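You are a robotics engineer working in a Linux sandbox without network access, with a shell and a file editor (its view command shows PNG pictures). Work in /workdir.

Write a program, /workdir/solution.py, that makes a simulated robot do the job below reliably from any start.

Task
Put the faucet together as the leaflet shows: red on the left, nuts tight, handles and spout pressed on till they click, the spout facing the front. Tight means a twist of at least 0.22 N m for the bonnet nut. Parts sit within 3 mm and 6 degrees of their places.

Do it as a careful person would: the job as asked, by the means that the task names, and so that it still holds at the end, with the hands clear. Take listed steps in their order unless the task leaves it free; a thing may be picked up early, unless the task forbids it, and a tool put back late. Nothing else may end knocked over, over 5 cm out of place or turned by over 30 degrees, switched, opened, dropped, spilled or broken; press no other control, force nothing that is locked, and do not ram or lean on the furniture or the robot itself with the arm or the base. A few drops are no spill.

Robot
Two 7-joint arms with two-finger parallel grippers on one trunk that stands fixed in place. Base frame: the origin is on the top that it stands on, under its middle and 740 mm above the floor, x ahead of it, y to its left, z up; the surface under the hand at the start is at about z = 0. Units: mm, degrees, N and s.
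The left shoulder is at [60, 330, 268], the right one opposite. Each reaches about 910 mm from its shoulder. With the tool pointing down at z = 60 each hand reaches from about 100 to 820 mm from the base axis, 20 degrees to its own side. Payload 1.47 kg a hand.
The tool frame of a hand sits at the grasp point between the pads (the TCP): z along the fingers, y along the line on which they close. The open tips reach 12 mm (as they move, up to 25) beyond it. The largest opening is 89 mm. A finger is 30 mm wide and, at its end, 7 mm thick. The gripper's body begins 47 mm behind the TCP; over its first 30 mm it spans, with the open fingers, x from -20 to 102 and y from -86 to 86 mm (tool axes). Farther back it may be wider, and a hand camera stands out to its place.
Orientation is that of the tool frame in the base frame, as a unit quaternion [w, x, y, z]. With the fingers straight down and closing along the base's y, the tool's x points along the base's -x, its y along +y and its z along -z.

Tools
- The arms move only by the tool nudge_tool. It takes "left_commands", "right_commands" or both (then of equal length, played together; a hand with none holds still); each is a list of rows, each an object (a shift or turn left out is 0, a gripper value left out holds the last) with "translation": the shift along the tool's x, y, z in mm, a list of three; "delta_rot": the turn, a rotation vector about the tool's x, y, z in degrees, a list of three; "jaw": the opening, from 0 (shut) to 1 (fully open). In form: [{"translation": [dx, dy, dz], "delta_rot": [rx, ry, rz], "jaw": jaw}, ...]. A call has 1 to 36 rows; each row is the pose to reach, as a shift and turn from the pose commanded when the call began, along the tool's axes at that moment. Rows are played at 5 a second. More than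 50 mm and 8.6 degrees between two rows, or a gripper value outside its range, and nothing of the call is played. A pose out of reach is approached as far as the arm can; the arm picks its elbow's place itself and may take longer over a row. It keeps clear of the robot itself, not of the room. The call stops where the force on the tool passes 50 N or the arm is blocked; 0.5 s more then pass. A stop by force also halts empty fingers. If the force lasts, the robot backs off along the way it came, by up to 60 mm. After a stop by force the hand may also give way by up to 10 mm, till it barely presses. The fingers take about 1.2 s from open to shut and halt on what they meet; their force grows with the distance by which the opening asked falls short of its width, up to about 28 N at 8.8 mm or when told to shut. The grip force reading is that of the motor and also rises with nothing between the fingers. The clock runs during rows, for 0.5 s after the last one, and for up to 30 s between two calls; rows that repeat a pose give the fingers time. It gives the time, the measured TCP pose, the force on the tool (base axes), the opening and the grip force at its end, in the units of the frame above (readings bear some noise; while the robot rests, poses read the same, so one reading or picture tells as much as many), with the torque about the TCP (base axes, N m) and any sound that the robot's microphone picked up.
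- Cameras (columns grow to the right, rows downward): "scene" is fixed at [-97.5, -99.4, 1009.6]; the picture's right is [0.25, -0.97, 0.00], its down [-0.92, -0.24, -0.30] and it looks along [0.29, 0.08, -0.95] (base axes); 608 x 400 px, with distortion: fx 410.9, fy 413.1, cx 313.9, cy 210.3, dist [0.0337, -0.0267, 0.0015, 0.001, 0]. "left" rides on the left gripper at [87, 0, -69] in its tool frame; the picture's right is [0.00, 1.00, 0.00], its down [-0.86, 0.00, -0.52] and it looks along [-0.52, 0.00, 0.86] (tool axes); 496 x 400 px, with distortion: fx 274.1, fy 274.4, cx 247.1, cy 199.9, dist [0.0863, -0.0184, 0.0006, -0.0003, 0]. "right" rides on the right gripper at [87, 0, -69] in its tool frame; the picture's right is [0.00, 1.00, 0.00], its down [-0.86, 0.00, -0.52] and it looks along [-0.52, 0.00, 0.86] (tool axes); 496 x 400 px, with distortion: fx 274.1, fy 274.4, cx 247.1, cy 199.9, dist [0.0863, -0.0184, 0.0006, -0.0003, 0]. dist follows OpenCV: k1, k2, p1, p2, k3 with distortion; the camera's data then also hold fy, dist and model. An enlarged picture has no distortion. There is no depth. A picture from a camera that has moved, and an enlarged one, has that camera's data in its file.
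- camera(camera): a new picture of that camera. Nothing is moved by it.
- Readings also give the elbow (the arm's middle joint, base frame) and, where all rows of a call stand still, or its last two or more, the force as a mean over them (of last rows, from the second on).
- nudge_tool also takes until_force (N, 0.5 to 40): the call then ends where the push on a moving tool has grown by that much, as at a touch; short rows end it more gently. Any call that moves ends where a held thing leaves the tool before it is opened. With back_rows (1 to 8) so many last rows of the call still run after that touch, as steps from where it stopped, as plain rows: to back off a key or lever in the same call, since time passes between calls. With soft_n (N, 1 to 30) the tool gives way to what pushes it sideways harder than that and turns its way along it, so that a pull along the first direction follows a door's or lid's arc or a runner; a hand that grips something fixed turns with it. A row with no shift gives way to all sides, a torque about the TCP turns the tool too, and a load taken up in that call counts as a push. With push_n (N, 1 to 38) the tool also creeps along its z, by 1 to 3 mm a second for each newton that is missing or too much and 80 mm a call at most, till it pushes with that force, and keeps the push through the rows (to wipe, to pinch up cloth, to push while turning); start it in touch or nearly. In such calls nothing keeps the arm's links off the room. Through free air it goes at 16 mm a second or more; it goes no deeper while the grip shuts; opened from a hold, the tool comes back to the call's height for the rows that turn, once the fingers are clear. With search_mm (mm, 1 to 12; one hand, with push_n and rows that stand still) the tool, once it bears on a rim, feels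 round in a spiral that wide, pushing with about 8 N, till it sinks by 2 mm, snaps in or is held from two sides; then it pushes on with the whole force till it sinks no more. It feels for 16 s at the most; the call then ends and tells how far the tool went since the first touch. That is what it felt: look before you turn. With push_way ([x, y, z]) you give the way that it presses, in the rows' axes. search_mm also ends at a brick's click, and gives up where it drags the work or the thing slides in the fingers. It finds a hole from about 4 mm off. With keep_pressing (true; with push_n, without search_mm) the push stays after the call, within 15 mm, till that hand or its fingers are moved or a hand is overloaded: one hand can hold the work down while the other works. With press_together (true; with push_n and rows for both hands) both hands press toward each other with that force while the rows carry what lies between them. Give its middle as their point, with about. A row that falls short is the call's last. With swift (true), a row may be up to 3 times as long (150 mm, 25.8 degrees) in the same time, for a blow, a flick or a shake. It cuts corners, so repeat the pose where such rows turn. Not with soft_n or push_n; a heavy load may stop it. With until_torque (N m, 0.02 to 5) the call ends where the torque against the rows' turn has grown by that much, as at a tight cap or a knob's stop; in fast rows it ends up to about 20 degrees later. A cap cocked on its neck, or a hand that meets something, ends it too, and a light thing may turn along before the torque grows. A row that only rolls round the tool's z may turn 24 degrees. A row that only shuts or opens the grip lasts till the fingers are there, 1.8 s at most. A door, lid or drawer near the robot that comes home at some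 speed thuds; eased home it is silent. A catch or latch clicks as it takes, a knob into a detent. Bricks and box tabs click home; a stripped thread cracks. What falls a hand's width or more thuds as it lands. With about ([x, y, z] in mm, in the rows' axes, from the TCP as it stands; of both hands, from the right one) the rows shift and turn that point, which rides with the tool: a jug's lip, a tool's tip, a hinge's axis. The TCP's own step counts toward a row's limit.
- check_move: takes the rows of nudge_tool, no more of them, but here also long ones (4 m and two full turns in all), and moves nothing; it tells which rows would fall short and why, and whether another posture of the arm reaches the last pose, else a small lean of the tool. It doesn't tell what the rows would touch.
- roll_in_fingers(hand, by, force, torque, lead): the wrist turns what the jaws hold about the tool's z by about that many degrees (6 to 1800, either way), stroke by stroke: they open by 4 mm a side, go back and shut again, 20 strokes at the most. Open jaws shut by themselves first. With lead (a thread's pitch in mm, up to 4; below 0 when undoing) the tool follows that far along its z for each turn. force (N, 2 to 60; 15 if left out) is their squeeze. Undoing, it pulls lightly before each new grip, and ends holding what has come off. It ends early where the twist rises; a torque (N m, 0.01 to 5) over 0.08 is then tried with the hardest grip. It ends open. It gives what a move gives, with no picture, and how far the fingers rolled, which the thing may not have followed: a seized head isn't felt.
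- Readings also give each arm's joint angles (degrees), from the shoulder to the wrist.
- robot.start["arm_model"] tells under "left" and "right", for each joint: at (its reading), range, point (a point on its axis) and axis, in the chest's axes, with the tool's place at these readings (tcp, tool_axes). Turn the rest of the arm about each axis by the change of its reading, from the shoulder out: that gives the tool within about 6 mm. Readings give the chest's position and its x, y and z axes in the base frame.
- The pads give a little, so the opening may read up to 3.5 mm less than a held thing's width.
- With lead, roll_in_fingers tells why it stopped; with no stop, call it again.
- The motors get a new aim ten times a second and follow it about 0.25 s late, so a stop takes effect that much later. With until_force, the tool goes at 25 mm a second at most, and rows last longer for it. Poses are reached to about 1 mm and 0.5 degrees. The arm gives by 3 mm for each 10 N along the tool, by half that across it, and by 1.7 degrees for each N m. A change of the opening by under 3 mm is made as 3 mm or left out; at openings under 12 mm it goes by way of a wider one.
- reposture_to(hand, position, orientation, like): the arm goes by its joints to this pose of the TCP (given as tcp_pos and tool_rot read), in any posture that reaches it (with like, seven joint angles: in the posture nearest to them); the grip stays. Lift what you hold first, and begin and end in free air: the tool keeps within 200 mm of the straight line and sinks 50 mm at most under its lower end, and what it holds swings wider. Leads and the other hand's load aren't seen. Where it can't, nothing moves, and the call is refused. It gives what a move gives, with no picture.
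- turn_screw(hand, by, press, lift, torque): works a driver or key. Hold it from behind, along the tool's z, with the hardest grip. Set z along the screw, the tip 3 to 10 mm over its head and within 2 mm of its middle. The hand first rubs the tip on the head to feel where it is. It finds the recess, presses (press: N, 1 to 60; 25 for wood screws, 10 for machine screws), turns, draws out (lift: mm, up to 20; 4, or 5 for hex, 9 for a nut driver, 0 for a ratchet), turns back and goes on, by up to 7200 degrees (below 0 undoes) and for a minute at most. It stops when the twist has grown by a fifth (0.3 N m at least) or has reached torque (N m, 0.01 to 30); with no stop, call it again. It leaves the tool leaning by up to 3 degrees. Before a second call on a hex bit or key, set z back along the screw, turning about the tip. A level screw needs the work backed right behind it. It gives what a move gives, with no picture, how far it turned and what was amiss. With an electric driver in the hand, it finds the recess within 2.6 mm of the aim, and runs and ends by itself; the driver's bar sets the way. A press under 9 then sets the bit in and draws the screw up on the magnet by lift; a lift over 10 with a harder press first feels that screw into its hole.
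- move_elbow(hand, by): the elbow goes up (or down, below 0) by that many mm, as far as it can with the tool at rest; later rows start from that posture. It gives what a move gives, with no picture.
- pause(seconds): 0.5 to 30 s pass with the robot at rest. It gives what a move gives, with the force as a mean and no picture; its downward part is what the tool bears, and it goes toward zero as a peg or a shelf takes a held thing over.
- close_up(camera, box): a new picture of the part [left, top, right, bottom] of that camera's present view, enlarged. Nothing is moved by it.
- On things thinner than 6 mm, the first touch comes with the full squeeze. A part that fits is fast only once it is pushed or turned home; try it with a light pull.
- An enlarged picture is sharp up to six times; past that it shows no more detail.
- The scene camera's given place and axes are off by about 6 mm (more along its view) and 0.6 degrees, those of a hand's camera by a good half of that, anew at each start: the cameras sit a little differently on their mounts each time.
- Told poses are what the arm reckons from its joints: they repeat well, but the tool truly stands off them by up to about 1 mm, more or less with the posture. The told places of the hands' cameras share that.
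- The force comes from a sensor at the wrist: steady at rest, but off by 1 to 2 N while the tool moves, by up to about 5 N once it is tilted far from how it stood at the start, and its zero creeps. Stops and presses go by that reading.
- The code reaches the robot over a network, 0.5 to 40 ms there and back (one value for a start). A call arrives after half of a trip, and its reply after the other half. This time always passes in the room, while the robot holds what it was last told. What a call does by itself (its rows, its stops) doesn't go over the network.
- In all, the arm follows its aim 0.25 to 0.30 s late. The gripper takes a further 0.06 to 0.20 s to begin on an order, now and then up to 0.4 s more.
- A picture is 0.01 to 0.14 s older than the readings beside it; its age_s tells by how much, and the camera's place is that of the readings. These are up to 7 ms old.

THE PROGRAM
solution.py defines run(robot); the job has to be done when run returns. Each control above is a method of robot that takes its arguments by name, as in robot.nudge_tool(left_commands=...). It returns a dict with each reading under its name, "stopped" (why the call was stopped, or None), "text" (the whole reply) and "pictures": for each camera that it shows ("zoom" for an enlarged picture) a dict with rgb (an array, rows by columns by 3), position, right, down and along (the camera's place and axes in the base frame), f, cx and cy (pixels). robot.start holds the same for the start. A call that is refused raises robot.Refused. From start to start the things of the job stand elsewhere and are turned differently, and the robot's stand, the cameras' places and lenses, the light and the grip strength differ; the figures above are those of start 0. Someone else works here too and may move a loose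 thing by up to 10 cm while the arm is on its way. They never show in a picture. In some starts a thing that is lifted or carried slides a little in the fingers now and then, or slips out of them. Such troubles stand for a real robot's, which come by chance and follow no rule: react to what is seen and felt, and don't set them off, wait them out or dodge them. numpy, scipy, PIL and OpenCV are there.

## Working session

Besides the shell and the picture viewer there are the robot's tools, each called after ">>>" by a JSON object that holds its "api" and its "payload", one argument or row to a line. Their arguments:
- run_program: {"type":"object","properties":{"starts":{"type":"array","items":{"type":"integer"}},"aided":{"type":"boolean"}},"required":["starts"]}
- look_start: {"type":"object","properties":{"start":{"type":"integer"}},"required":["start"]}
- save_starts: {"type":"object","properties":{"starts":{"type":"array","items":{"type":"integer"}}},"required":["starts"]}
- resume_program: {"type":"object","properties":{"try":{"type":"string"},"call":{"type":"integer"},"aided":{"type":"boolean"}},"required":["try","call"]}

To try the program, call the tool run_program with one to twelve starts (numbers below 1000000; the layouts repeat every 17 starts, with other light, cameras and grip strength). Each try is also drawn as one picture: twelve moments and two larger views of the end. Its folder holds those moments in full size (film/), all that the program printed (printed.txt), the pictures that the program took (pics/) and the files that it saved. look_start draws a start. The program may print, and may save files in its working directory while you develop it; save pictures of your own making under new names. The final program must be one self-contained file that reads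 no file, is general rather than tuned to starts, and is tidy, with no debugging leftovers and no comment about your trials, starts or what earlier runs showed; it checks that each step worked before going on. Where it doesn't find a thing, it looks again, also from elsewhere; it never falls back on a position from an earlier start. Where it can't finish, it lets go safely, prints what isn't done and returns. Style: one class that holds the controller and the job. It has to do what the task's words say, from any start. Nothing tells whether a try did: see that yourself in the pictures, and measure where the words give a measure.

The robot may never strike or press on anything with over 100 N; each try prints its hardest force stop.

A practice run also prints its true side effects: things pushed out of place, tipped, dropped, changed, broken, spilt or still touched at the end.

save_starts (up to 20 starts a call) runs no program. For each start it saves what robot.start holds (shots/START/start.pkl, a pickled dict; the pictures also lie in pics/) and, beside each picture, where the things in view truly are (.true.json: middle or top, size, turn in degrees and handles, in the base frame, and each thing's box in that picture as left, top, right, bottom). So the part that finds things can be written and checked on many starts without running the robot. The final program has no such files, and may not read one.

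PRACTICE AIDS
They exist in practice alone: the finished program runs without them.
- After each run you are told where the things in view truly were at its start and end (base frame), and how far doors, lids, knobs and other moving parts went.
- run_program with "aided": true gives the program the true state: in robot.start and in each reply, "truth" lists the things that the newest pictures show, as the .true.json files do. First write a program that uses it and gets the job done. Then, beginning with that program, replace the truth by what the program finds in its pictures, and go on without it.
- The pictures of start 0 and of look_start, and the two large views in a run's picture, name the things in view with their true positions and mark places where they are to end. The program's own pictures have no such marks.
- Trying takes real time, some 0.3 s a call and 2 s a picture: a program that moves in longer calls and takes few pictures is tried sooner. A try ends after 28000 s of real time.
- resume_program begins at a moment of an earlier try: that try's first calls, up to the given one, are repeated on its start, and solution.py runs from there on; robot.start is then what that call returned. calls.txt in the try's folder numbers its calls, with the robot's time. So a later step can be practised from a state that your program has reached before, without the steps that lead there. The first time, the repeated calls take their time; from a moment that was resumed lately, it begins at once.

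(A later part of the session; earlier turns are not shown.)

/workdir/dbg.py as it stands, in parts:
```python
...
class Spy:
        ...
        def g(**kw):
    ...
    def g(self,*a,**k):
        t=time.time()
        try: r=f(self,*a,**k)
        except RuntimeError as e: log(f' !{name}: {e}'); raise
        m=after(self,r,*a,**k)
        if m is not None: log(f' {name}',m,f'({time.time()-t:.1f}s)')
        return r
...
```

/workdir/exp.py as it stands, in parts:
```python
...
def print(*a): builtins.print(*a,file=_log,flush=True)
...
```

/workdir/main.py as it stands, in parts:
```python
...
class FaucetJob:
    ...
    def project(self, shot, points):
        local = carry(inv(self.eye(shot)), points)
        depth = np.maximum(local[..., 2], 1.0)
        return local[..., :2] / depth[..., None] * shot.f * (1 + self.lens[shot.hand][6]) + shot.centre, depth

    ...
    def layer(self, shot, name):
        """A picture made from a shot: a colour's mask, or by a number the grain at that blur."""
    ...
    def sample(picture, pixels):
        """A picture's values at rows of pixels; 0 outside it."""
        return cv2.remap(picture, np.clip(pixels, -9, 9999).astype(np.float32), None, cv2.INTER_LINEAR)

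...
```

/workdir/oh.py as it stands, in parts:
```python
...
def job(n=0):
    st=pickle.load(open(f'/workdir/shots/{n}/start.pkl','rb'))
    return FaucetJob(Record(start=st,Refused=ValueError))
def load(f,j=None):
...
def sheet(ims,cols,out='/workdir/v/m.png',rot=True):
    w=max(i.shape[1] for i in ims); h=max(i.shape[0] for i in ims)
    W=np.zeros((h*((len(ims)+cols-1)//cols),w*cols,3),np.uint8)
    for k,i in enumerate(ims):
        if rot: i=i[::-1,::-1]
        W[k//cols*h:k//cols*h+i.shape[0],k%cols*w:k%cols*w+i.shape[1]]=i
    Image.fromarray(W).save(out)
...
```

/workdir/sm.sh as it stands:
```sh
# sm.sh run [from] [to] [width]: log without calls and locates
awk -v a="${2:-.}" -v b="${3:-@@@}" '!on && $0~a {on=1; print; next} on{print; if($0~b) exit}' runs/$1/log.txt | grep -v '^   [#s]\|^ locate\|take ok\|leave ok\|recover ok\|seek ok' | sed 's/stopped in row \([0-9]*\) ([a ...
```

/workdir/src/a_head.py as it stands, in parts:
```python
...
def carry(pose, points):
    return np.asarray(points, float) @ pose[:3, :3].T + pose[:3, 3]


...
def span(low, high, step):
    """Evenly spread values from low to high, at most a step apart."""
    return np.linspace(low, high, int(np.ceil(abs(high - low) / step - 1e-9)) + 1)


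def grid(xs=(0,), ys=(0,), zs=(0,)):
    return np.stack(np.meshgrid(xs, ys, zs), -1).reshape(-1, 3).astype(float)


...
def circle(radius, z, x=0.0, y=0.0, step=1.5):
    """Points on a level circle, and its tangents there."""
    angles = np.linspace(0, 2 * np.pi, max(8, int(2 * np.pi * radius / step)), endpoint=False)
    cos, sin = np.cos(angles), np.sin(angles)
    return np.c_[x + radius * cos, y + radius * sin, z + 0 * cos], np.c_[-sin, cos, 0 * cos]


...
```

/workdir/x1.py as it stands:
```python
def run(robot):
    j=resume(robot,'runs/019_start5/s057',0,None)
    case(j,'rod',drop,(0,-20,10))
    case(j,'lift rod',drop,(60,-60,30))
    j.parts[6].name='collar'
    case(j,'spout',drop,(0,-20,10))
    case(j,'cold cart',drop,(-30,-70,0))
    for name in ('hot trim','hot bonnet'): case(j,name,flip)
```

```bash
cd /workdir; sh sm.sh 024_start5 "SETUP rod" "SETUP spout" 200 | uniq -c -w 60 | cut -c6-
```

```text
 1 ==== SETUP rod
 1  choose none (0.2s)
 1  choose lift rod left take [193.1,374.7,133.6][-1.4,-15.1,-152.9] 3.5 o36 leave [341.2,1,171.6][0,-14,134.9] 2.1 o36 drop 0 (10.5s)
 1  lean_in_hole lift rod 0.87 [189.3,376.8,6][-2.6,2.4,-61.2] from [190.8,377.9,6][0,0,-66.1] (2.6s)
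 1  look_at_grip lift rod [-33.4,-0.6,-123.7][13.3,0.3,90] (2.4s)
 1 ==== CASE rod
 1  lean_in_hole lift rod 0.05 [189.2,379.5,6.1][-3.4,4.7,-66.1] from [190.6,378.4,6][0,0,-65.9] (2.3s)
 1  lean_in_hole lift rod 0.33 [191.1,379.1,6.1][-0,6.9,-65.8] from [190.6,378.4,6][0,0,-65.9] (2.1s)
 1  lean_in_hole lift rod 0.00 [188.5,375.3,6.1][-6.6,-6.2,-65.7] from [190.6,378.4,6][0,0,-65.9] (2.1s)
 1  fallen_pose lift rod [354. 424.   8.] 0.69 [256.3,380.7,38.8][177.6,73.5,-158] (15.6s)
 1  choose none (1.2s)
 1  choose lift rod left take [315,407.4,41.6][0,-16.4,-155.5] 1.7 o28 leave [480.2,489.6,26.3][0,2,108] 1.2 o28 drop 0 (24.0s)
 1  look_in_hand lift rod [61.5,0.2,-22][-32.5,88.9,147.6] 0.34 0.66 0.66 (2.3s)
 1  sink short 1.7 off [0.27 0.07] (5.7s)
 1  stand_up ok (48.5s)
 1  lean_in_hole lift rod 0.09 [190.7,378.1,6][2.9,-0.5,-66.1] from [190.6,378.4,6][0,0,-65.9] (2.4s)
 1  lean_in_hole lift rod 0.06 [189.9,378.9,6][1.6,-0.5,-65.8] from [190.6,378.4,6][0,0,-65.9] (2.1s)
 1  fallen_pose lift rod [494. 444.   8.] 0.69 [462.4,546.7,0.2][4.4,86.5,-67.6] (18.4s)
 1  choose none (0.5s)
 1  choose lift rod left take [484.8,477.8,27][0,-3.5,-72] 0.9 o28 leave [484.2,487.3,28.3][0,-2,-72] 0.9 o28 drop 0 (23.5s)
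 1  look_in_hand lift rod [-71.5,-1.1,-38.5][-3.7,82.5,-3] 0.28 0.32 0.22 (2.4s)
 1  sink short 0.3 off [ 0.07 -0.26] (5.8s)
 1  stand_up ok (45.1s)
 1  lean_in_hole lift rod 0.07 [191.4,378.2,6.1][4.4,-6.3,-66.4] from [190.6,378.4,6][0,0,-65.9] (2.4s)
 1  lean_in_hole lift rod 0.00 [190.4,377.8,6][0.2,-3.1,-65.8] from [190.6,378.4,6][0,0,-65.9] (2.1s)
 1  fallen_pose lift rod [494. 456.   8.] 0.72 [462.3,560.5,0.3][-25.4,86.2,-98.5] (18.7s)
 1  choose lift rod left take [488.4,475,29.9][0,36.6,-73.1] 8.3 o28 leave [214.1,384.3,97][0,-50,-165.9] 12.5 o28 drop 0 (9.7s)
 1  look_in_hand lift rod [-53.5,0,-77.9][0.3,49.4,0.6] 0.61 0.62 0.64 (2.4s)
 1  look_at_goal 0.00 -0.75 (1.4s)
 1  sink short 22.0 off [ 0.16 -0.27] (2.0s)
 1  sink short 22.0 off [ 0.16 -0.97] (1.4s)
 1  sink short 21.8 off [-0.15 -0.08] (1.4s)
 1  look_in_hand lift rod [-54.2,-0.2,-77.4][-0.2,49.8,-0.1] 0.57 0.56 0.59 (2.3s)
 1  sink short 21.8 off [-0.34  0.34] (1.4s)
 1  sink short 22.0 off [-0.24 -0.07] (1.3s)
 1  sink short 0.2 off [ 0.06 -0.26] (7.6s)
 1  stand_up ok (54.1s)
 1  lean_in_hole lift rod 0.91 [192.2,377.8,6.1][3.7,5.3,-163.3] from [190.5,378.5,6][0,0,-165.8] (2.5s)
 1 ==== SETUP lift rod
 1  choose none (0.2s)
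 1  choose lift rod left take [183,379.8,133.4][1.9,-11.3,-163.9] 18.3 o21 leave [341.3,1.1,171.6][0,-14,135.1] 2.1 o36 drop 0 (2.2s)
 1  lean_in_hole lift rod 0.87 [190.1,376.8,6.1][3.7,4.4,-165.3] from [190.5,377.9,6][0,0,-166] (2.7s)
 1  look_at_grip lift rod [-33.7,0.8,-123][0.4,16.3,0.1] (2.7s)
 1 ==== CASE lift rod
 1  lean_in_hole lift rod 0.29 [188.7,377.6,6.1][6.3,-6.7,-166.1] from [190.6,378.5,6][0,0,-165.9] (2.4s)
 1  lean_in_hole lift rod 0.00 [187.6,377.9,6.2][-6.3,-7,-165.8] from [190.6,378.5,6][0,0,-165.9] (2.4s)
 1  lean_in_hole lift rod 0.00 [187.7,377.9,6.1][-6.2,-6.5,-165.4] from [190.6,378.5,6][0,0,-165.9] (2.7s)
 2    check right right hand would fall short: row 22, 23, 24, 25, 26, 27, 28, 29 (row 22: the arm would meet the other arm; short by 33.0 mm and 3.0 degrees; another posture of the arm re
 1    check right right hand would fall short: row 22, 25, 26 (row 22: the arm would meet the robot's body; short by 39.0 mm and 2.0 degrees; another posture of the arm reaches the last po
 1    check right right hand would fall short: row 20, 21, 22, 23, 24, 25 (row 20: the arm would meet the other arm; short by 22.0 mm and 3.0 degrees; another posture of the arm reaches th
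 2    check right right hand would fall short: row 19, 20, 21, 22, 23, 24, 25, 26, 27, 28 (row 19: the arm would meet the other arm; short by 79.0 mm and 8.0 degrees; another posture of th
 1    check right right hand would fall short: row 22, 23, 24, 25, 26, 27 (row 22: the arm would meet the robot's body; short by 54.0 mm and 3.0 degrees; another posture of the arm reaches
 1    check right right hand would fall short: row 20, 21, 22, 23, 24, 25 (row 20: the arm would meet the other arm; short by 19.0 mm and 1.0 degrees; no clear posture reaches the last pos
 1    check right right hand would fall short: row 19, 20, 21, 22, 23, 24, 25, 26 (row 19: the arm would meet the other arm; short by 20.0 mm and 2.0 degrees; another posture of the arm re
 1    check right right hand would fall short: row 21, 23, 24, 25 (row 21: the arm would meet the robot's body; short by 18.0 mm and 1.0 degrees; another posture of the arm reaches the las
 1    check right right hand would fall short: row 23, 24, 25, 26, 27, 28, 29, 30 (row 23: the arm would meet the other arm; short by 28.0 mm and 1.0 degrees; another posture of the arm re
 1    check right right hand would fall short: row 22, 23, 24, 25, 26, 27, 28 (row 22: the arm would meet the other arm; short by 59.0 mm and 2.0 degrees; another posture of the arm reache
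 9    check right right hand would fall short: row 8, 9, 10, 11, 12, 13, 14, 15, 16, 17, 18, 19, 20, 21, 22, 23, 24, 25, 26 (row 8: the arm would meet the other arm; short by 2.0 mm and 3.
 1    check right right hand would fall short: row 4, 5, 6, 7, 8, 9, 10, 11, 12, 13, 14, 15, 16, 17, 18, 19, 20 (row 4: the arm would meet the other arm; short by 2.0 mm and 3.0 degrees; n
 2    check right right hand would fall short: row 9, 10, 11, 12, 13, 14, 15, 16, 17, 18, 19, 20, 21, 22, 23, 24, 25, 26, 27, 28, 29, 30, 31 (row 9: the arm would meet the other arm; short
 5    check right right hand would fall short: row 8, 9, 10, 11, 12, 13, 14, 15, 27 (row 8: the arm would meet the other arm; short by 2.0 mm and 3.0 degrees; another posture of the arm re
 1  fallen_pose lift rod [398. 384.  40.] 0.00 None (20.2s)
 1  lean_in_hole lift rod 0.47 [190.5,378.9,6][-4.4,0.3,-165.8] from [190.6,378.5,6][0,0,-165.9] (2.7s)
 1  lean_in_hole lift rod 0.09 [191.4,376.4,6][-3.4,-5.6,-165.2] from [192.1,377.5,6][0,0,-165.9] (2.5s)
 1  lean_in_hole lift rod 0.00 [187.3,376.1,6.2][-7.3,-7.1,-166.5] from [190.5,376.6,6][0,0,-165.9] (2.6s)
 1  lean_in_hole lift rod 0.26 [190.4,376.2,6][-1.9,5.3,-166.4] from [190.5,376.6,6][0,0,-165.9] (2.4s)
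 1  lean_in_hole lift rod 0.13 [193,376.7,6.1][-3.2,-5.9,-165.5] from [192.7,377.4,6][0,0,-165.9] (2.4s)
 1  lean_in_hole lift rod 0.29 [188.9,378.7,6.1][1.9,-6.5,-165.7] from [190.5,378.9,6][0,0,-165.9] (2.6s)
 1    check left left hand would fall short: row 8, 9, 10, 11, 12, 20, 21, 22, 23, 24 (row 8: the arm would meet the other arm; short by 0.0 mm and 9.0 degrees; no clear posture reaches t
 8    check left left hand would fall short: row 4, 5, 6, 7, 8, 9, 10, 24, 25, 26 (row 4: the arm would meet the other arm; short by 1.0 mm and 3.0 degrees; another posture of the arm rea
 1  fallen_pose lift rod [   2. -296.   56.] 0.48 [13.7,-409.4,87.6][177.1,65.7,-83.5] (12.8s)
 1  choose none (0.9s)
 1  choose none (10.2s)
 1  choose none (1.1s)
 1    check right right hand would fall short: row 16, 17 (row 16: the arm would meet the robot's body; short by 36.0 mm and 0.0 degrees; no clear posture reaches the last pose from here; 
 1    check right right hand would fall short: row 28, 29 (row 28: the arm would meet the robot's body; short by 36.0 mm and 0.0 degrees; no clear posture reaches the last pose from here; 
 1    check right right hand would fall short: row 17, 18 (row 17: the arm would meet the robot's body; short by 23.0 mm and 0.0 degrees; another posture of the arm reaches the last pose)
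 1    check right right hand would fall short: row 15, 16 (row 15: the arm would meet the robot's body; short by 19.0 mm and 0.0 degrees; no clear posture reaches the last pose from here; 
 1    check right right hand would fall short: row 28, 29 (row 28: the arm would meet the robot's body; short by 19.0 mm and 0.0 degrees; no clear posture reaches the last pose from here; 
 1  !stand_up: the hand met something on its way down
 1  choose none (1.0s)
 1  choose none (10.1s)
 1  choose none (1.0s)
 1  stand_up ok (39.0s)
 1    check left left hand would fall short: row 11, 12, 22, 23, 24, 25, 26, 27, 28 (row 11: the arm would meet the other arm; short by 1.0 mm and 5.0 degrees; no clear posture reaches th
 1    check left left hand would fall short: row 11, 12, 16, 17, 18, 19, 20, 21, 22, 23, 24, 25, 26 (row 11: the arm would meet the other arm; short by 1.0 mm and 5.0 degrees; another pos
 1    check left left hand would fall short: row 11, 12, 17, 18, 19, 20, 21, 22, 23, 24, 25, 26, 27 (row 11: the arm would meet the other arm; short by 1.0 mm and 5.0 degrees; another pos
 1    check left left hand would fall short: row 11, 12, 20, 21, 22, 23, 24, 25, 26, 27, 28, 29, 30 (row 11: the arm would meet the other arm; short by 1.0 mm and 5.0 degrees; another pos
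 1    check left left hand would fall short: row 11, 12, 24 (row 11: the arm would meet the other arm; short by 1.0 mm and 5.0 degrees; another posture of the arm reaches the last pose)
 1    check left left hand would fall short: row 11, 12, 13, 15, 16, 17, 18, 19, 20, 21, 22, 23, 24, 25, 26, 27, 28, 29, 30, 31 (row 11: the arm would meet the other arm; short by 1.0 mm 
 1    check left left hand would fall short: row 11, 12, 13, 26, 28 (row 11: the arm would meet the other arm; short by 1.0 mm and 5.0 degrees; another posture of the arm reaches the last
 1    check left left hand would fall short: row 11, 12, 18, 19, 20, 21, 22, 23, 24, 25, 26 (row 11: the arm would meet the other arm; short by 1.0 mm and 5.0 degrees; another posture of 
 1    check left left hand would fall short: row 11, 12, 17, 18, 19, 20, 21, 22, 23, 24, 25, 26, 27 (row 11: the arm would meet the other arm; short by 1.0 mm and 5.0 degrees; another pos
 1    check left left hand would fall short: row 11, 12, 16, 17, 18, 19, 20, 21, 22, 23, 24, 25, 26, 27 (row 11: the arm would meet the other arm; short by 1.0 mm and 5.0 degrees; another
 1    check left left hand would fall short: row 11, 12, 19, 20, 21, 22 (row 11: the arm would meet the other arm; short by 1.0 mm and 5.0 degrees; another posture of the arm reaches the 
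 1    check left left hand would fall short: row 11, 12, 22 (row 11: the arm would meet the other arm; short by 1.0 mm and 5.0 degrees; another posture of the arm reaches the last pose)
 1    check left left hand would fall short: row 6, 7, 8, 9, 10, 11, 12, 13, 14, 15, 16, 19 (row 6: the arm would meet the other arm; short by 1.0 mm and 5.0 degrees; another posture of t
 1    check left left hand would fall short: row 16, 17, 18, 19, 20, 21, 22, 23, 24, 25, 26, 27, 28, 29, 30, 31 (row 16: the arm would meet the robot's body; short by 3.0 mm and 0.0 degre
 1    check left left hand would fall short: row 17, 18, 19, 20, 21, 22, 23, 24, 25, 26, 27, 28, 29, 30, 31, 32 (row 17: the arm would meet the robot's body; short by 20.0 mm and 3.0 degr
 1    check left left hand would fall short: row 9, 10, 11, 22 (row 9: the arm would meet the other arm; short by 6.0 mm and 9.0 degrees; another posture of the arm reaches the last pose)
 1    check left left hand would fall short: row 9, 10, 11, 16, 17, 18, 19, 20, 21, 22, 23 (row 9: the arm would meet the other arm; short by 6.0 mm and 9.0 degrees; another posture of th
 1    check left left hand would fall short: row 9, 10, 18, 19, 20, 21, 22, 23 (row 9: the arm would meet the other arm; short by 6.0 mm and 9.0 degrees; another posture of the arm reache
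 1    check left left hand would fall short: row 9, 10, 11, 27 (row 9: the arm would meet the other arm; short by 6.0 mm and 9.0 degrees; another posture of the arm reaches the last pose)
 1    check left left hand would fall short: row 9, 10, 18, 25 (row 9: the arm would meet the other arm; short by 6.0 mm and 9.0 degrees; another posture of the arm reaches the last pose)
 1    check left left hand would fall short: row 9, 10, 18, 19, 20 (row 9: the arm would meet the other arm; short by 6.0 mm and 9.0 degrees; no clear posture reaches the last pose from h
 1    check left left hand would fall short: row 9, 10, 22, 23 (row 9: the arm would meet the other arm; short by 6.0 mm and 9.0 degrees; no clear posture reaches the last pose from here;
 1    check left left hand would fall short: row 23 (row 23: the arm would meet the robot's body; short by 7.0 mm and 2.0 degrees; another posture of the arm reaches the last pose)
 1    check left left hand would fall short: row 20 (row 20: the arm would meet the robot's body; short by 7.0 mm and 4.0 degrees; another posture of the arm reaches the last pose)
 1    check left left hand would fall short: row 31, 32, 33 (row 31: the arm would meet the robot's body; short by 15.0 mm and 4.0 degrees; another posture of the arm reaches the last pos
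 1  fallen_pose lift rod [ -14. -348.   64.] 0.32 [18.2,-428.4,95.5][-163.6,61.8,-60.3] (20.6s)
 7  !seek: a move ended early: out of reach
 1 ==== SETUP spout
```

```bash
cd /workdir && sed -i 's/\^   \[#s\]/^   [#sc]/; s/\\|seek ok/\\|seek ok\\|lean_in_hole [a-z ]*0.[0-3]/' sm.sh && grep -m1 -B3 -A6 '!seek: a move' runs/024_start5/log.txt | cut -c1-290; sh sm.sh 024_start5 "SETUP spout" "@@" 190 | uniq -c -w 14 | cut -c7- | head -70
```

```text
 locate lift rod 0.24 [-101.1,-404.6,91.3][162.5,70.2,-162.2] from [-101.6,-405.1,89.5][162.3,70.4,-162.3] (0.3s)
 fallen_pose lift rod [ -14. -348.   64.] 0.32 [18.2,-428.4,95.5][-163.6,61.8,-60.3] (20.6s)
   #372 956.1 l nudge26  [1.0,-231.5,346.0][-19.0,-15.1,-14.0] F[0.2,-0.3,0.5] o88.8 g0.1 j[54,1,47,104,-17,56,-89]  ['left hand out of reach,approached as far as the arm can: row 6 (row 6: the arm would meet the other arm; short by 19.0 mm and 7.0 degrees)']
 !seek: a move ended early: out of reach
   #373 956.8 l nudge1  [0.6,-231.6,346.0][-18.9,-15.3,-14.1] F[0.3,-0.5,0.5] o88.8 g0.1 j[54,1,47,104,-17,56,-89]  
 recover ok (0.5s)
   #374 959.2 l nudge31  [0.6,-231.6,346.0][-18.9,-15.3,-14.1] F[0.2,-0.5,0.4] o88.8 g0.0 j[54,1,47,104,-17,56,-89]  ['left hand out of reach,approached as far as the arm can: row 2 (row 2: the arm would meet the other arm; short by 39.0 mm and 6.0 degrees)']
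 !seek: a move ended early: out of reach
   #375 959.9 l nudge1  [0.6,-231.6,346.0][-18.9,-15.3,-14.1] F[0.2,-0.5,0.3] o88.8 g0.1 j[54,1,47,104,-17,56,-89]  
 recover ok (0.3s)
1 ==== SETUP spout
1  !choose: a move ended early: out of reach
1 Traceback (most recent call last):
1   File "solution.py", line 1708, in case
1     try: f(j,part,*a)
1          ~^^^^^^^^^^^
1   File "solution.py", line 1698, in drop
1     plan=j.plan_to_seat(part); j.take(part,plan)
1   File "solution.py", line 1213, in plan_to_seat
1     plan = self.choose(part, self.plans(part, self.upright_grasps(part.shape, lean), seats, drops))
1   File "solution.py", line 1651, in g
1     try: r=f(self,*a,**k)
1            ~^^^^^^^^^^^^^
1   File "solution.py", line 1199, in choose
1     self.use(plan.hand)
1     ~~~~~~~~^^^^^^^^^^^
1   File "solution.py", line 613, in use
1     self.park()
1     ~~~~~~~~~^^
1   File "solution.py", line 608, in park
1     self.travel(self.from_polar(self.hand, (75 * side, 440, 340, 0, 0, 180 + 45 * side)), FULL_OPENING)
1     ~~~~~~~~~~~^^^^^^^^^^^^^^^^^^^^^^^^^^^^^^^^^^^^^^^^^^^^^^^^^^^^^^^^^^^^^^^^^^^^^^^^^^^^^^^^^^^^^^^^
1   File "solution.py", line 588, in travel
1     self.glide(poses, opening=opening)
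1     ~~~~~~~~~~^^^^^^^^^^^^^^^^^^^^^^^^
1   File "solution.py", line 521, in glide
1     raise RuntimeError("a move ended early: " + (reply["stopped"] or "out of reach"))
1 RuntimeError: a move ended early: out of reach
1 
1 ==== CASE spout
1  lean_in_hole spout 0.62 [296.1,299.7,5][1.4,1.1,-156.1] from [296.3,298.3,5][0,0,-156.1] (3.7s)
1 ==== SETUP cold cart
1  choose cold cartridge left take [418.1,276.3,53.6][0,0,165] 0.3 o32.8 leave [319.6,-51,98.1][0,-0,120.1] 1.2 o32.8 drop 0 (11.1s)
1  look_at_grip cold cartridge [-0.2,0,-53.9][0,0,-165] (0.5s)
1 ==== CASE cold cart
1  fallen_pose cold cartridge [442. 228.  16.] 0.78 [416.6,246.4,8.6][37.2,80.6,2.5] (12.3s)
3  fallen_pose lift rod [666. 468.  24.] 0.24 [581.1,476,20.2][11.6,61.9,12.5] (19.1s)
1  choose none (1.3s)
1  choose cold cartridge left take [419.6,244.3,29.2][0,-2.6,144.9] 0.2 o40.1 leave [507.5,388.5,29.3][0,-3,-72] 1.2 o40.1 drop 0 (22.6s)
1  look_in_hand cold cartridge [2.9,-0.2,-21.1][2.9,80.1,-177.1] 0.87 0.87 0.87 (1.0s)
1  sink short 1.9 off [ 0.23 -0.03] (4.8s)
1  stand_up ok (43.9s)
1  fallen_pose cold cartridge [502. 412.  16.] 0.76 [508.8,385.1,8.6][40,80.2,148] (11.6s)
3  fallen_pose lift rod [638. 384.  32.] 0.14 [626.3,479.8,7.2][21.2,64.5,-63.8] (16.9s)
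1  choose cold cartridge left take [492.8,435.5,35.8][0,-32.5,-72.4] 5.0 o32.5 leave [493.8,430.6,56][-0,50,108] 14.9 o32.5 drop 0 (23.3s)
1  look_in_hand cold cartridge [30.1,0.1,-52.2][-0.1,50.1,179.9] 0.36 0.65 0.50 (1.0s)
1  sink short 0.7 off [ 0.53 -0.11] (8.2s)
1  stand_up ok (53.4s)
1  fallen_pose cold cartridge [500.17 411.88  28.  ] 0.81 [499.9,411.8,0.2][0,0.2,1.1] (12.0s)
3  fallen_pose lift rod [638. 380.  48.] 0.03 [627.9,368.1,48.9][128.3,80.4,145.2] (11.7s)
1 ==== SETUP hot trim
1  choose hot trim bell left take [424.8,-16.6,31.8][0,-30,90] 4.3 o64 leave [450,536.9,35.5][-0,54,144] 18.3 o64 drop 0 (17.8s)
1  look_at_grip hot trim bell [-8.5,0.3,-31.7][-30,0,-90] (0.6s)
1  look_in_hand hot trim bell [-8.3,-0.1,-31.5][-30.6,-0.2,-90] 0.51 0.52 0.55 (0.7s)
1  sink short 2.0 off [-0.32 -0.18] (6.1s)
1  fallen_pose hot trim bell [458.79 530.57  25.79] 0.52 [476.3,516.3,39.5][140,72,-79.1] (3.8s)
1  choose hot trim bell left take [468,522.7,49.7][0,-16.3,142.4] 1.4 o70 leave [456.8,519.9,32.1][0,50,-108] 14.3 o70 drop 0 (13.1s)
1  look_in_hand hot trim bell [-8.9,0.2,-16.7][179.2,53,178.8] 0.07 0.28 0.38 (0.9s)
1  sink short 13.0 off [0.16 0.48] (3.7s)
1  fallen_pose hot trim bell [459.92 529.45  17.95] 0.83 [453.6,517.7,36.4][-179.9,0.1,-164.4] (4.2s)
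1 ==== CASE hot trim
1  fallen_pose hot trim bell [454. 516.  32.] 0.82 [453.5,517.8,36.4][179.9,-0.1,-51.1] (3.9s)
1  choose none (1.8s)
1  choose hot trim bell left take [463.8,515.4,34.8][0.1,-30,166.8] 4.1 o70 leave [455.2,544.6,34.2][0,54,108] 15.8 o70 drop 0 (17.7s)
1  look_in_hand hot trim bell [10,0,-3.9][150,0,-90] 0.54 0.00 0.19 (0.8s)
1  sink short 2.2 off [0.05 0.08] (6.4s)
1  stand_up ok (49.8s)
3  fallen_pose hot trim bell [462. 532.  32.] 0.44 [483.2,540.7,26.4][-9.6,85,-168.9] (5.0s)
3  fallen_pose lift rod [458. 524.  32.] 0.38 [569.7,529.8,39.3][93.5,66.5,-82.7] (17.8s)
1  lean_in_hole lift rod 0.44 [194.7,380.2,6.1][-4.7,2.9,-166.3] from [193.4,378.2,6][0,0,-166.1] (1.7s)
```

```bash
cd /workdir && grep -n -B8 "fallen_pose hot trim bell \[462. 532.  32.\] 0.44\|fallen_pose hot trim bell \[458.79" runs/024_start5/log.txt | grep shot; awk '/CASE lift rod/{on=1} on&&/glance/{print; if(++n==4) exit}' runs/024_start5/log.txt;  sh sm.sh 024_start5 "CASE hot trim" "@@" 190 | uniq -c -w 14 | cut -c7- | tail -n +9 | head -20
```

```text
824-   shot s186_examine_hot_trim_bell
826-   shot s187_examine_hot_trim_bell
947-   shot s228_examine_hot_trim_bell
949-   shot s229_examine_hot_trim_bell
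   shot s053_glance
   shot s055_glance
   shot s057_glance
   shot s064_glance
3  fallen_pose lift rod [458. 524.  32.] 0.38 [569.7,529.8,39.3][93.5,66.5,-82.7] (17.8s)
1  lean_in_hole lift rod 0.44 [194.7,380.2,6.1][-4.7,2.9,-166.3] from [193.4,378.2,6][0,0,-166.1] (1.7s)
1  fallen_pose hot trim bell [462. 536.  32.] 0.51 [457.4,552.9,35.5][-117.5,79.4,170.7] (3.8s)
2  fallen_pose lift rod [  18. -284.   72.] 0.35 [6.9,-179.9,14.5][3.9,59.4,-81.5] (12.4s)
3  choose none (77.4s)
1  !stand_up: neither hand can get at it
3  choose none (69.8s)
1  !stand_up: neither hand can get at it
3  choose none (70.9s)
1  !stand_up: neither hand can get at it
3  choose none (75.3s)
1  !stand_up: neither hand can get at it
3  choose none (74.3s)
1  !stand_up: neither hand can get at it
3  choose none (76.4s)
1  !stand_up: neither hand can get at it
2  choose none (75.4s)
```

```bash
cd /workdir && cat > t9.py <<'E'
from oh import *
j=job(); ims=[]
for f in ('s227','s228','s229'):
    s=load('runs/024_start5/'+f,j); ims.append(s.rgb); print(s.name,[t for t in (s.truth or []) if 'bell' in t.get('name','')][:1])
for f in ('s053','s055','s057'): ims.append(load('runs/024_start5/'+f).rgb)
sheet(ims,3)
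E
python3 t9.py; grep -B3 -m1 "choose none (77" runs/024_start5/log.txt | cut -c1-250; awk '/fallen_pose hot trim bell \[462. 536/{on=1} on&&/#/{l=$0} /choose none \(77/{print l; exit}' runs/024_start5/log.txt | cut -c1-200
```

```text
   check left left hand would fall short: row 4, 5, 6, 7, 8, 9, 10, 11, 12, 13, 14, 15, 16, 17, 18 (row 4: the arm would meet the other arm; short by 19.0 mm and 1.0 degrees; another p
   check left left hand would fall short: row 4, 5, 6, 7, 8, 9, 10, 11, 12, 13, 14, 15, 16, 17, 18 (row 4: the arm would meet the other arm; short by 56.0 mm and 3.0 degrees; another p
   check left left hand would fall short: row 4, 5, 6, 7, 8, 9, 10, 11, 12, 13, 14, 15, 16, 17, 18 (row 4: the arm would meet the other arm; short by 19.0 mm and 1.0 degrees; another p
 choose none (77.4s)
   #940 2259.5 l move_0 {'by': 150} [-99.3,-242.6,245.7][-25.1,4.6,47.3] F[0.7,-1.8,0.2] o88.3 g0.0 j[102,14,12,102,-31,55,-3]  ['left hand out of reach,approached as far as the arm can: row 1']Traceback (most recent call last):
  File "/workdir/t9.py", line 4, in <module>
    s=load('runs/024_start5/'+f,j); ims.append(s.rgb); print(s.name,[t for t in (s.truth or []) if 'bell' in t.get('name','')][:1])
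  File "/workdir/oh.py", line 19, in load
    for t in [j.body,j.leaflet,j.block]+j.parts: t.pose=s.world[t.name]
                                                        ~~~~~~~^^^^^^^^
KeyError: 'spout collar'
```

View /workdir/v/m.png

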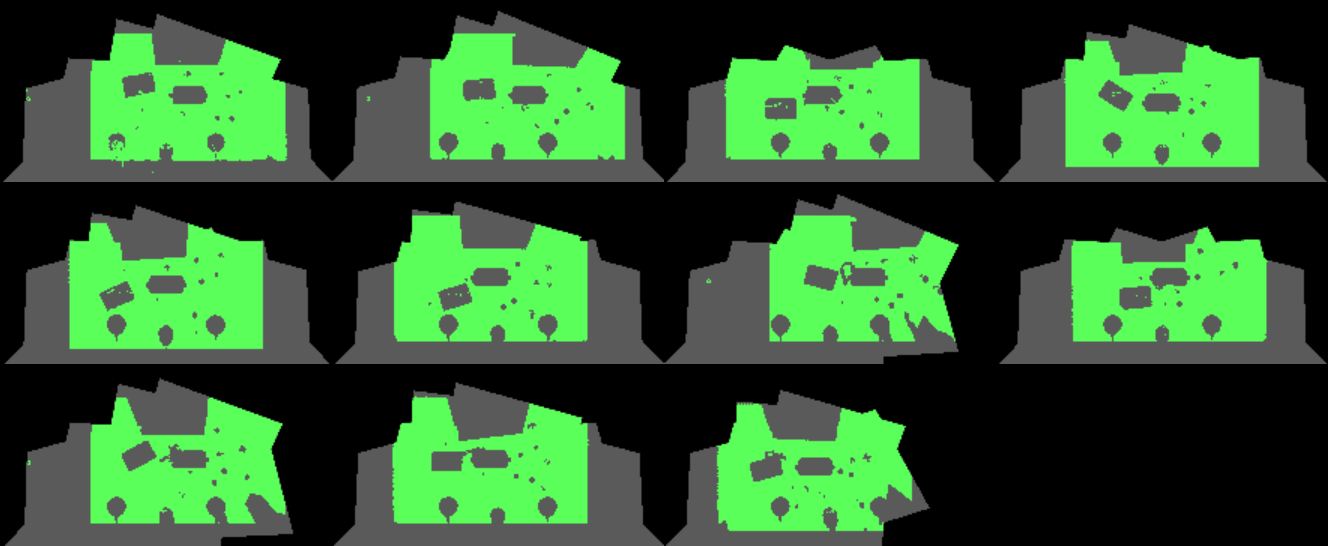

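```bash
cd /workdir && sed -i "s/t.pose=s.world\[t.name\]/t.pose=s.world.get(t.name,s.world.get('collar'))/" oh.py && python3 t9.py | cut -c1-300
```

```text
runs/024_start5/s227_examine_hot_trim_bell [{'name': 'trim bell', 'centre': [462.0, 531.0, 23.0], 'size': [48.0, 48.0, 36.0], 'yaw': -150.0, 'tilt': 95, 'foot_top_z': [-10.0, 56.0]}]
runs/024_start5/s228_examine_hot_trim_bell [{'name': 'trim bell', 'centre': [462.0, 531.0, 23.0], 'size': [48.0, 48.0, 36.0], 'yaw': -150.0, 'tilt': 95, 'foot_top_z': [-10.0, 56.0]}]
runs/024_start5/s229_examine_hot_trim_bell [{'name': 'trim bell', 'centre': [462.0, 531.0, 23.0], 'size': [48.0, 48.0, 36.0], 'yaw': -150.0, 'tilt': 95, 'foot_top_z': [-10.0, 56.0]}]
```

View /workdir/v/m.png

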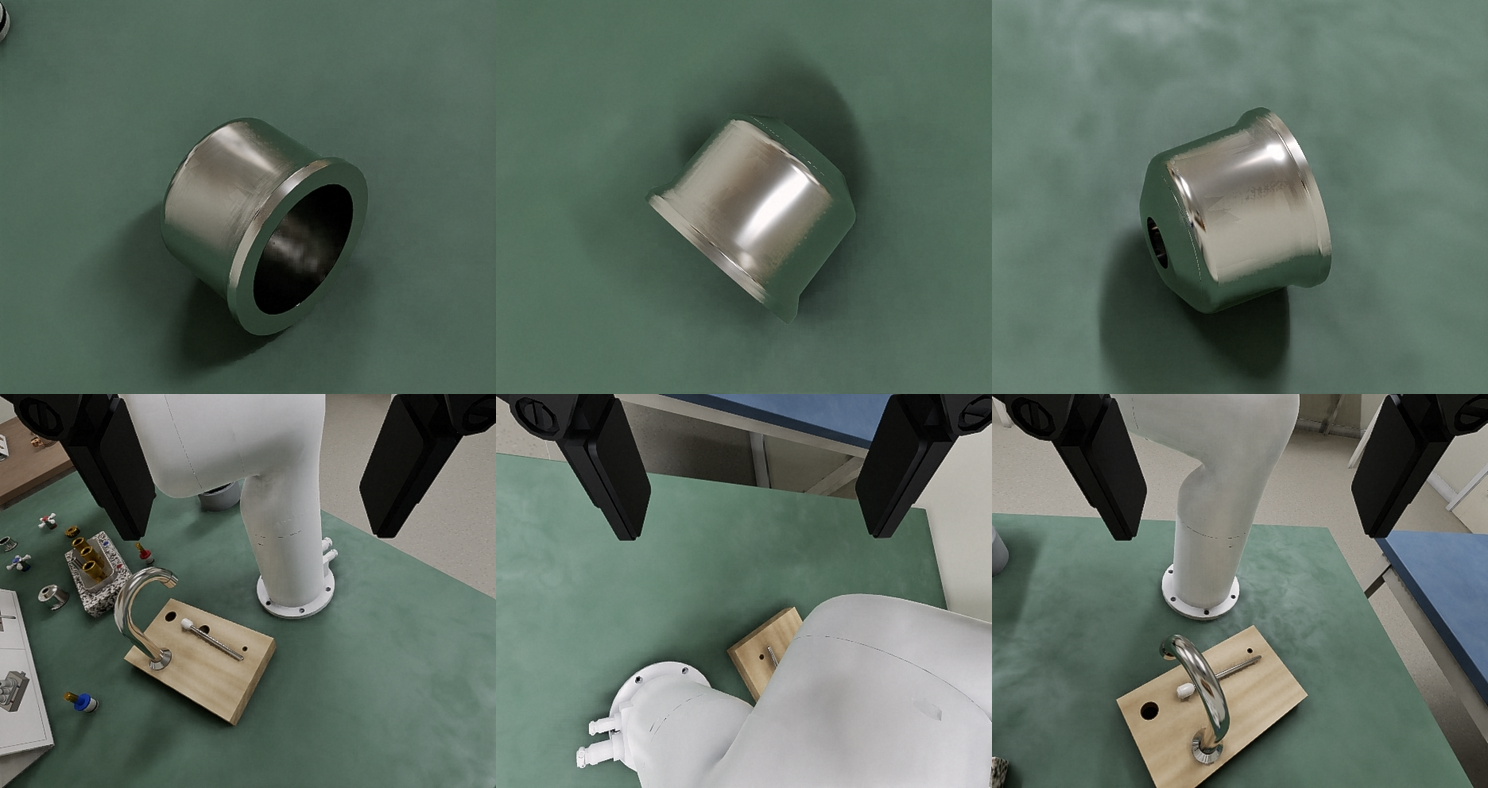

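```bash
cd /workdir && for p in spout "lift rod"; do grep -h "lean_in_hole $p" runs/019*/log.txt runs/02[12]*/log.txt | sed "s/.*$p //" | cut -c1-4 | sort | uniq -c | awk '{printf "%s:%s ",$2,$1}'; echo; done
cat > t9.py <<'E'
from oh import *
j=job()
for r in ('019_start1','019_start2','017_start3','019_start4','019_start5','019_start6','021_start7','017_start8','022_start9','022_start11','022_start13'):
    out=[]
    for f in sorted(glob.glob(f'runs/{r}/s0[0-6]*_find_in_block_lift_rod.pkl'))[:1]:
        last=load(sorted(glob.glob(f'runs/{r}/s0[0-6]*.pkl'))[-1],j); s=load(f); 
        sm=j.layer(s,'smooth'); g=sm[sm[...,1]>1.05*sm[...,::2].max(2)+2]; c=np.sqrt(g[:,2].mean()/g[:,0].mean()/1.05)
        hsv=cv2.cvtColor(sm*np.float32([c,1,1/c])/255,cv2.COLOR_RGB2HSV)
        k=j.sample(hsv,j.project(s,carry(j.rod.pose,circle(3,114)[0][None]))[0])[0]
        w=j.sample(hsv,j.project(s,carry(j.block.pose,grid(span(-95,0,5),span(-55,55,5),28)[None]))[0])[0]; w=w[w[:,2]>0]
        print(r,'knob',np.median(k,0),'wood',np.percentile(w,10,0),np.median(w,0))
E
python3 t9.py
```

```text
0.00:8 0.01:7 0.02:9 0.03:5 0.04:25 0.05:27 0.06:19 0.07:17 0.08:28 0.09:36 0.10:30 0.11:7 0.12:3 0.13:9 0.14:2 0.15:6 0.16:4 0.60:1 0.61:1 0.62:2 0.65:2 0.66:1 0.67:1 0.71:2 0.72:3 0.74:1 0.80:1 
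0.78:1 0.79:1 0.80:1 0.81:1 0.83:1 0.84:2 0.85:2 0.86:4 0.87:2 0.88:1 0.89:2 0.90:2 
019_start1 knob [149.92   0.04   0.83] wood [42.37  0.27  0.61] [46.47  0.32  0.68]
019_start2 knob [29.04  0.02  0.87] wood [37.16  0.25  0.7 ] [38.34  0.29  0.75]
017_start3 knob [32.29  0.05  0.93] wood [37.31  0.14  0.42] [39.2   0.25  0.81]
019_start4 knob [99.04  0.02  0.84] wood [41.28  0.21  0.67] [43.24  0.27  0.73]
019_start5 knob [31.03  0.08  0.76] wood [34.38  0.27  0.64] [35.73  0.31  0.69]
019_start6 knob [37.4   0.04  0.95] wood [37.65  0.23  0.77] [39.06  0.28  0.84]
021_start7 knob [34.36  0.06  0.98] wood [36.7   0.22  0.81] [37.58  0.27  0.87]
017_start8 knob [93.33  0.14  0.15] wood [37.9   0.16  0.33] [39.93  0.31  0.74]
022_start9 knob [40.91  0.06  0.87] wood [38.64  0.27  0.72] [39.93  0.32  0.76]
022_start11 knob [22.18  0.02  0.93] wood [37.12  0.2   0.77] [38.25  0.24  0.82]
022_start13 knob [49.51  0.05  0.88] wood [40.67  0.22  0.74] [41.55  0.26  0.79]
```

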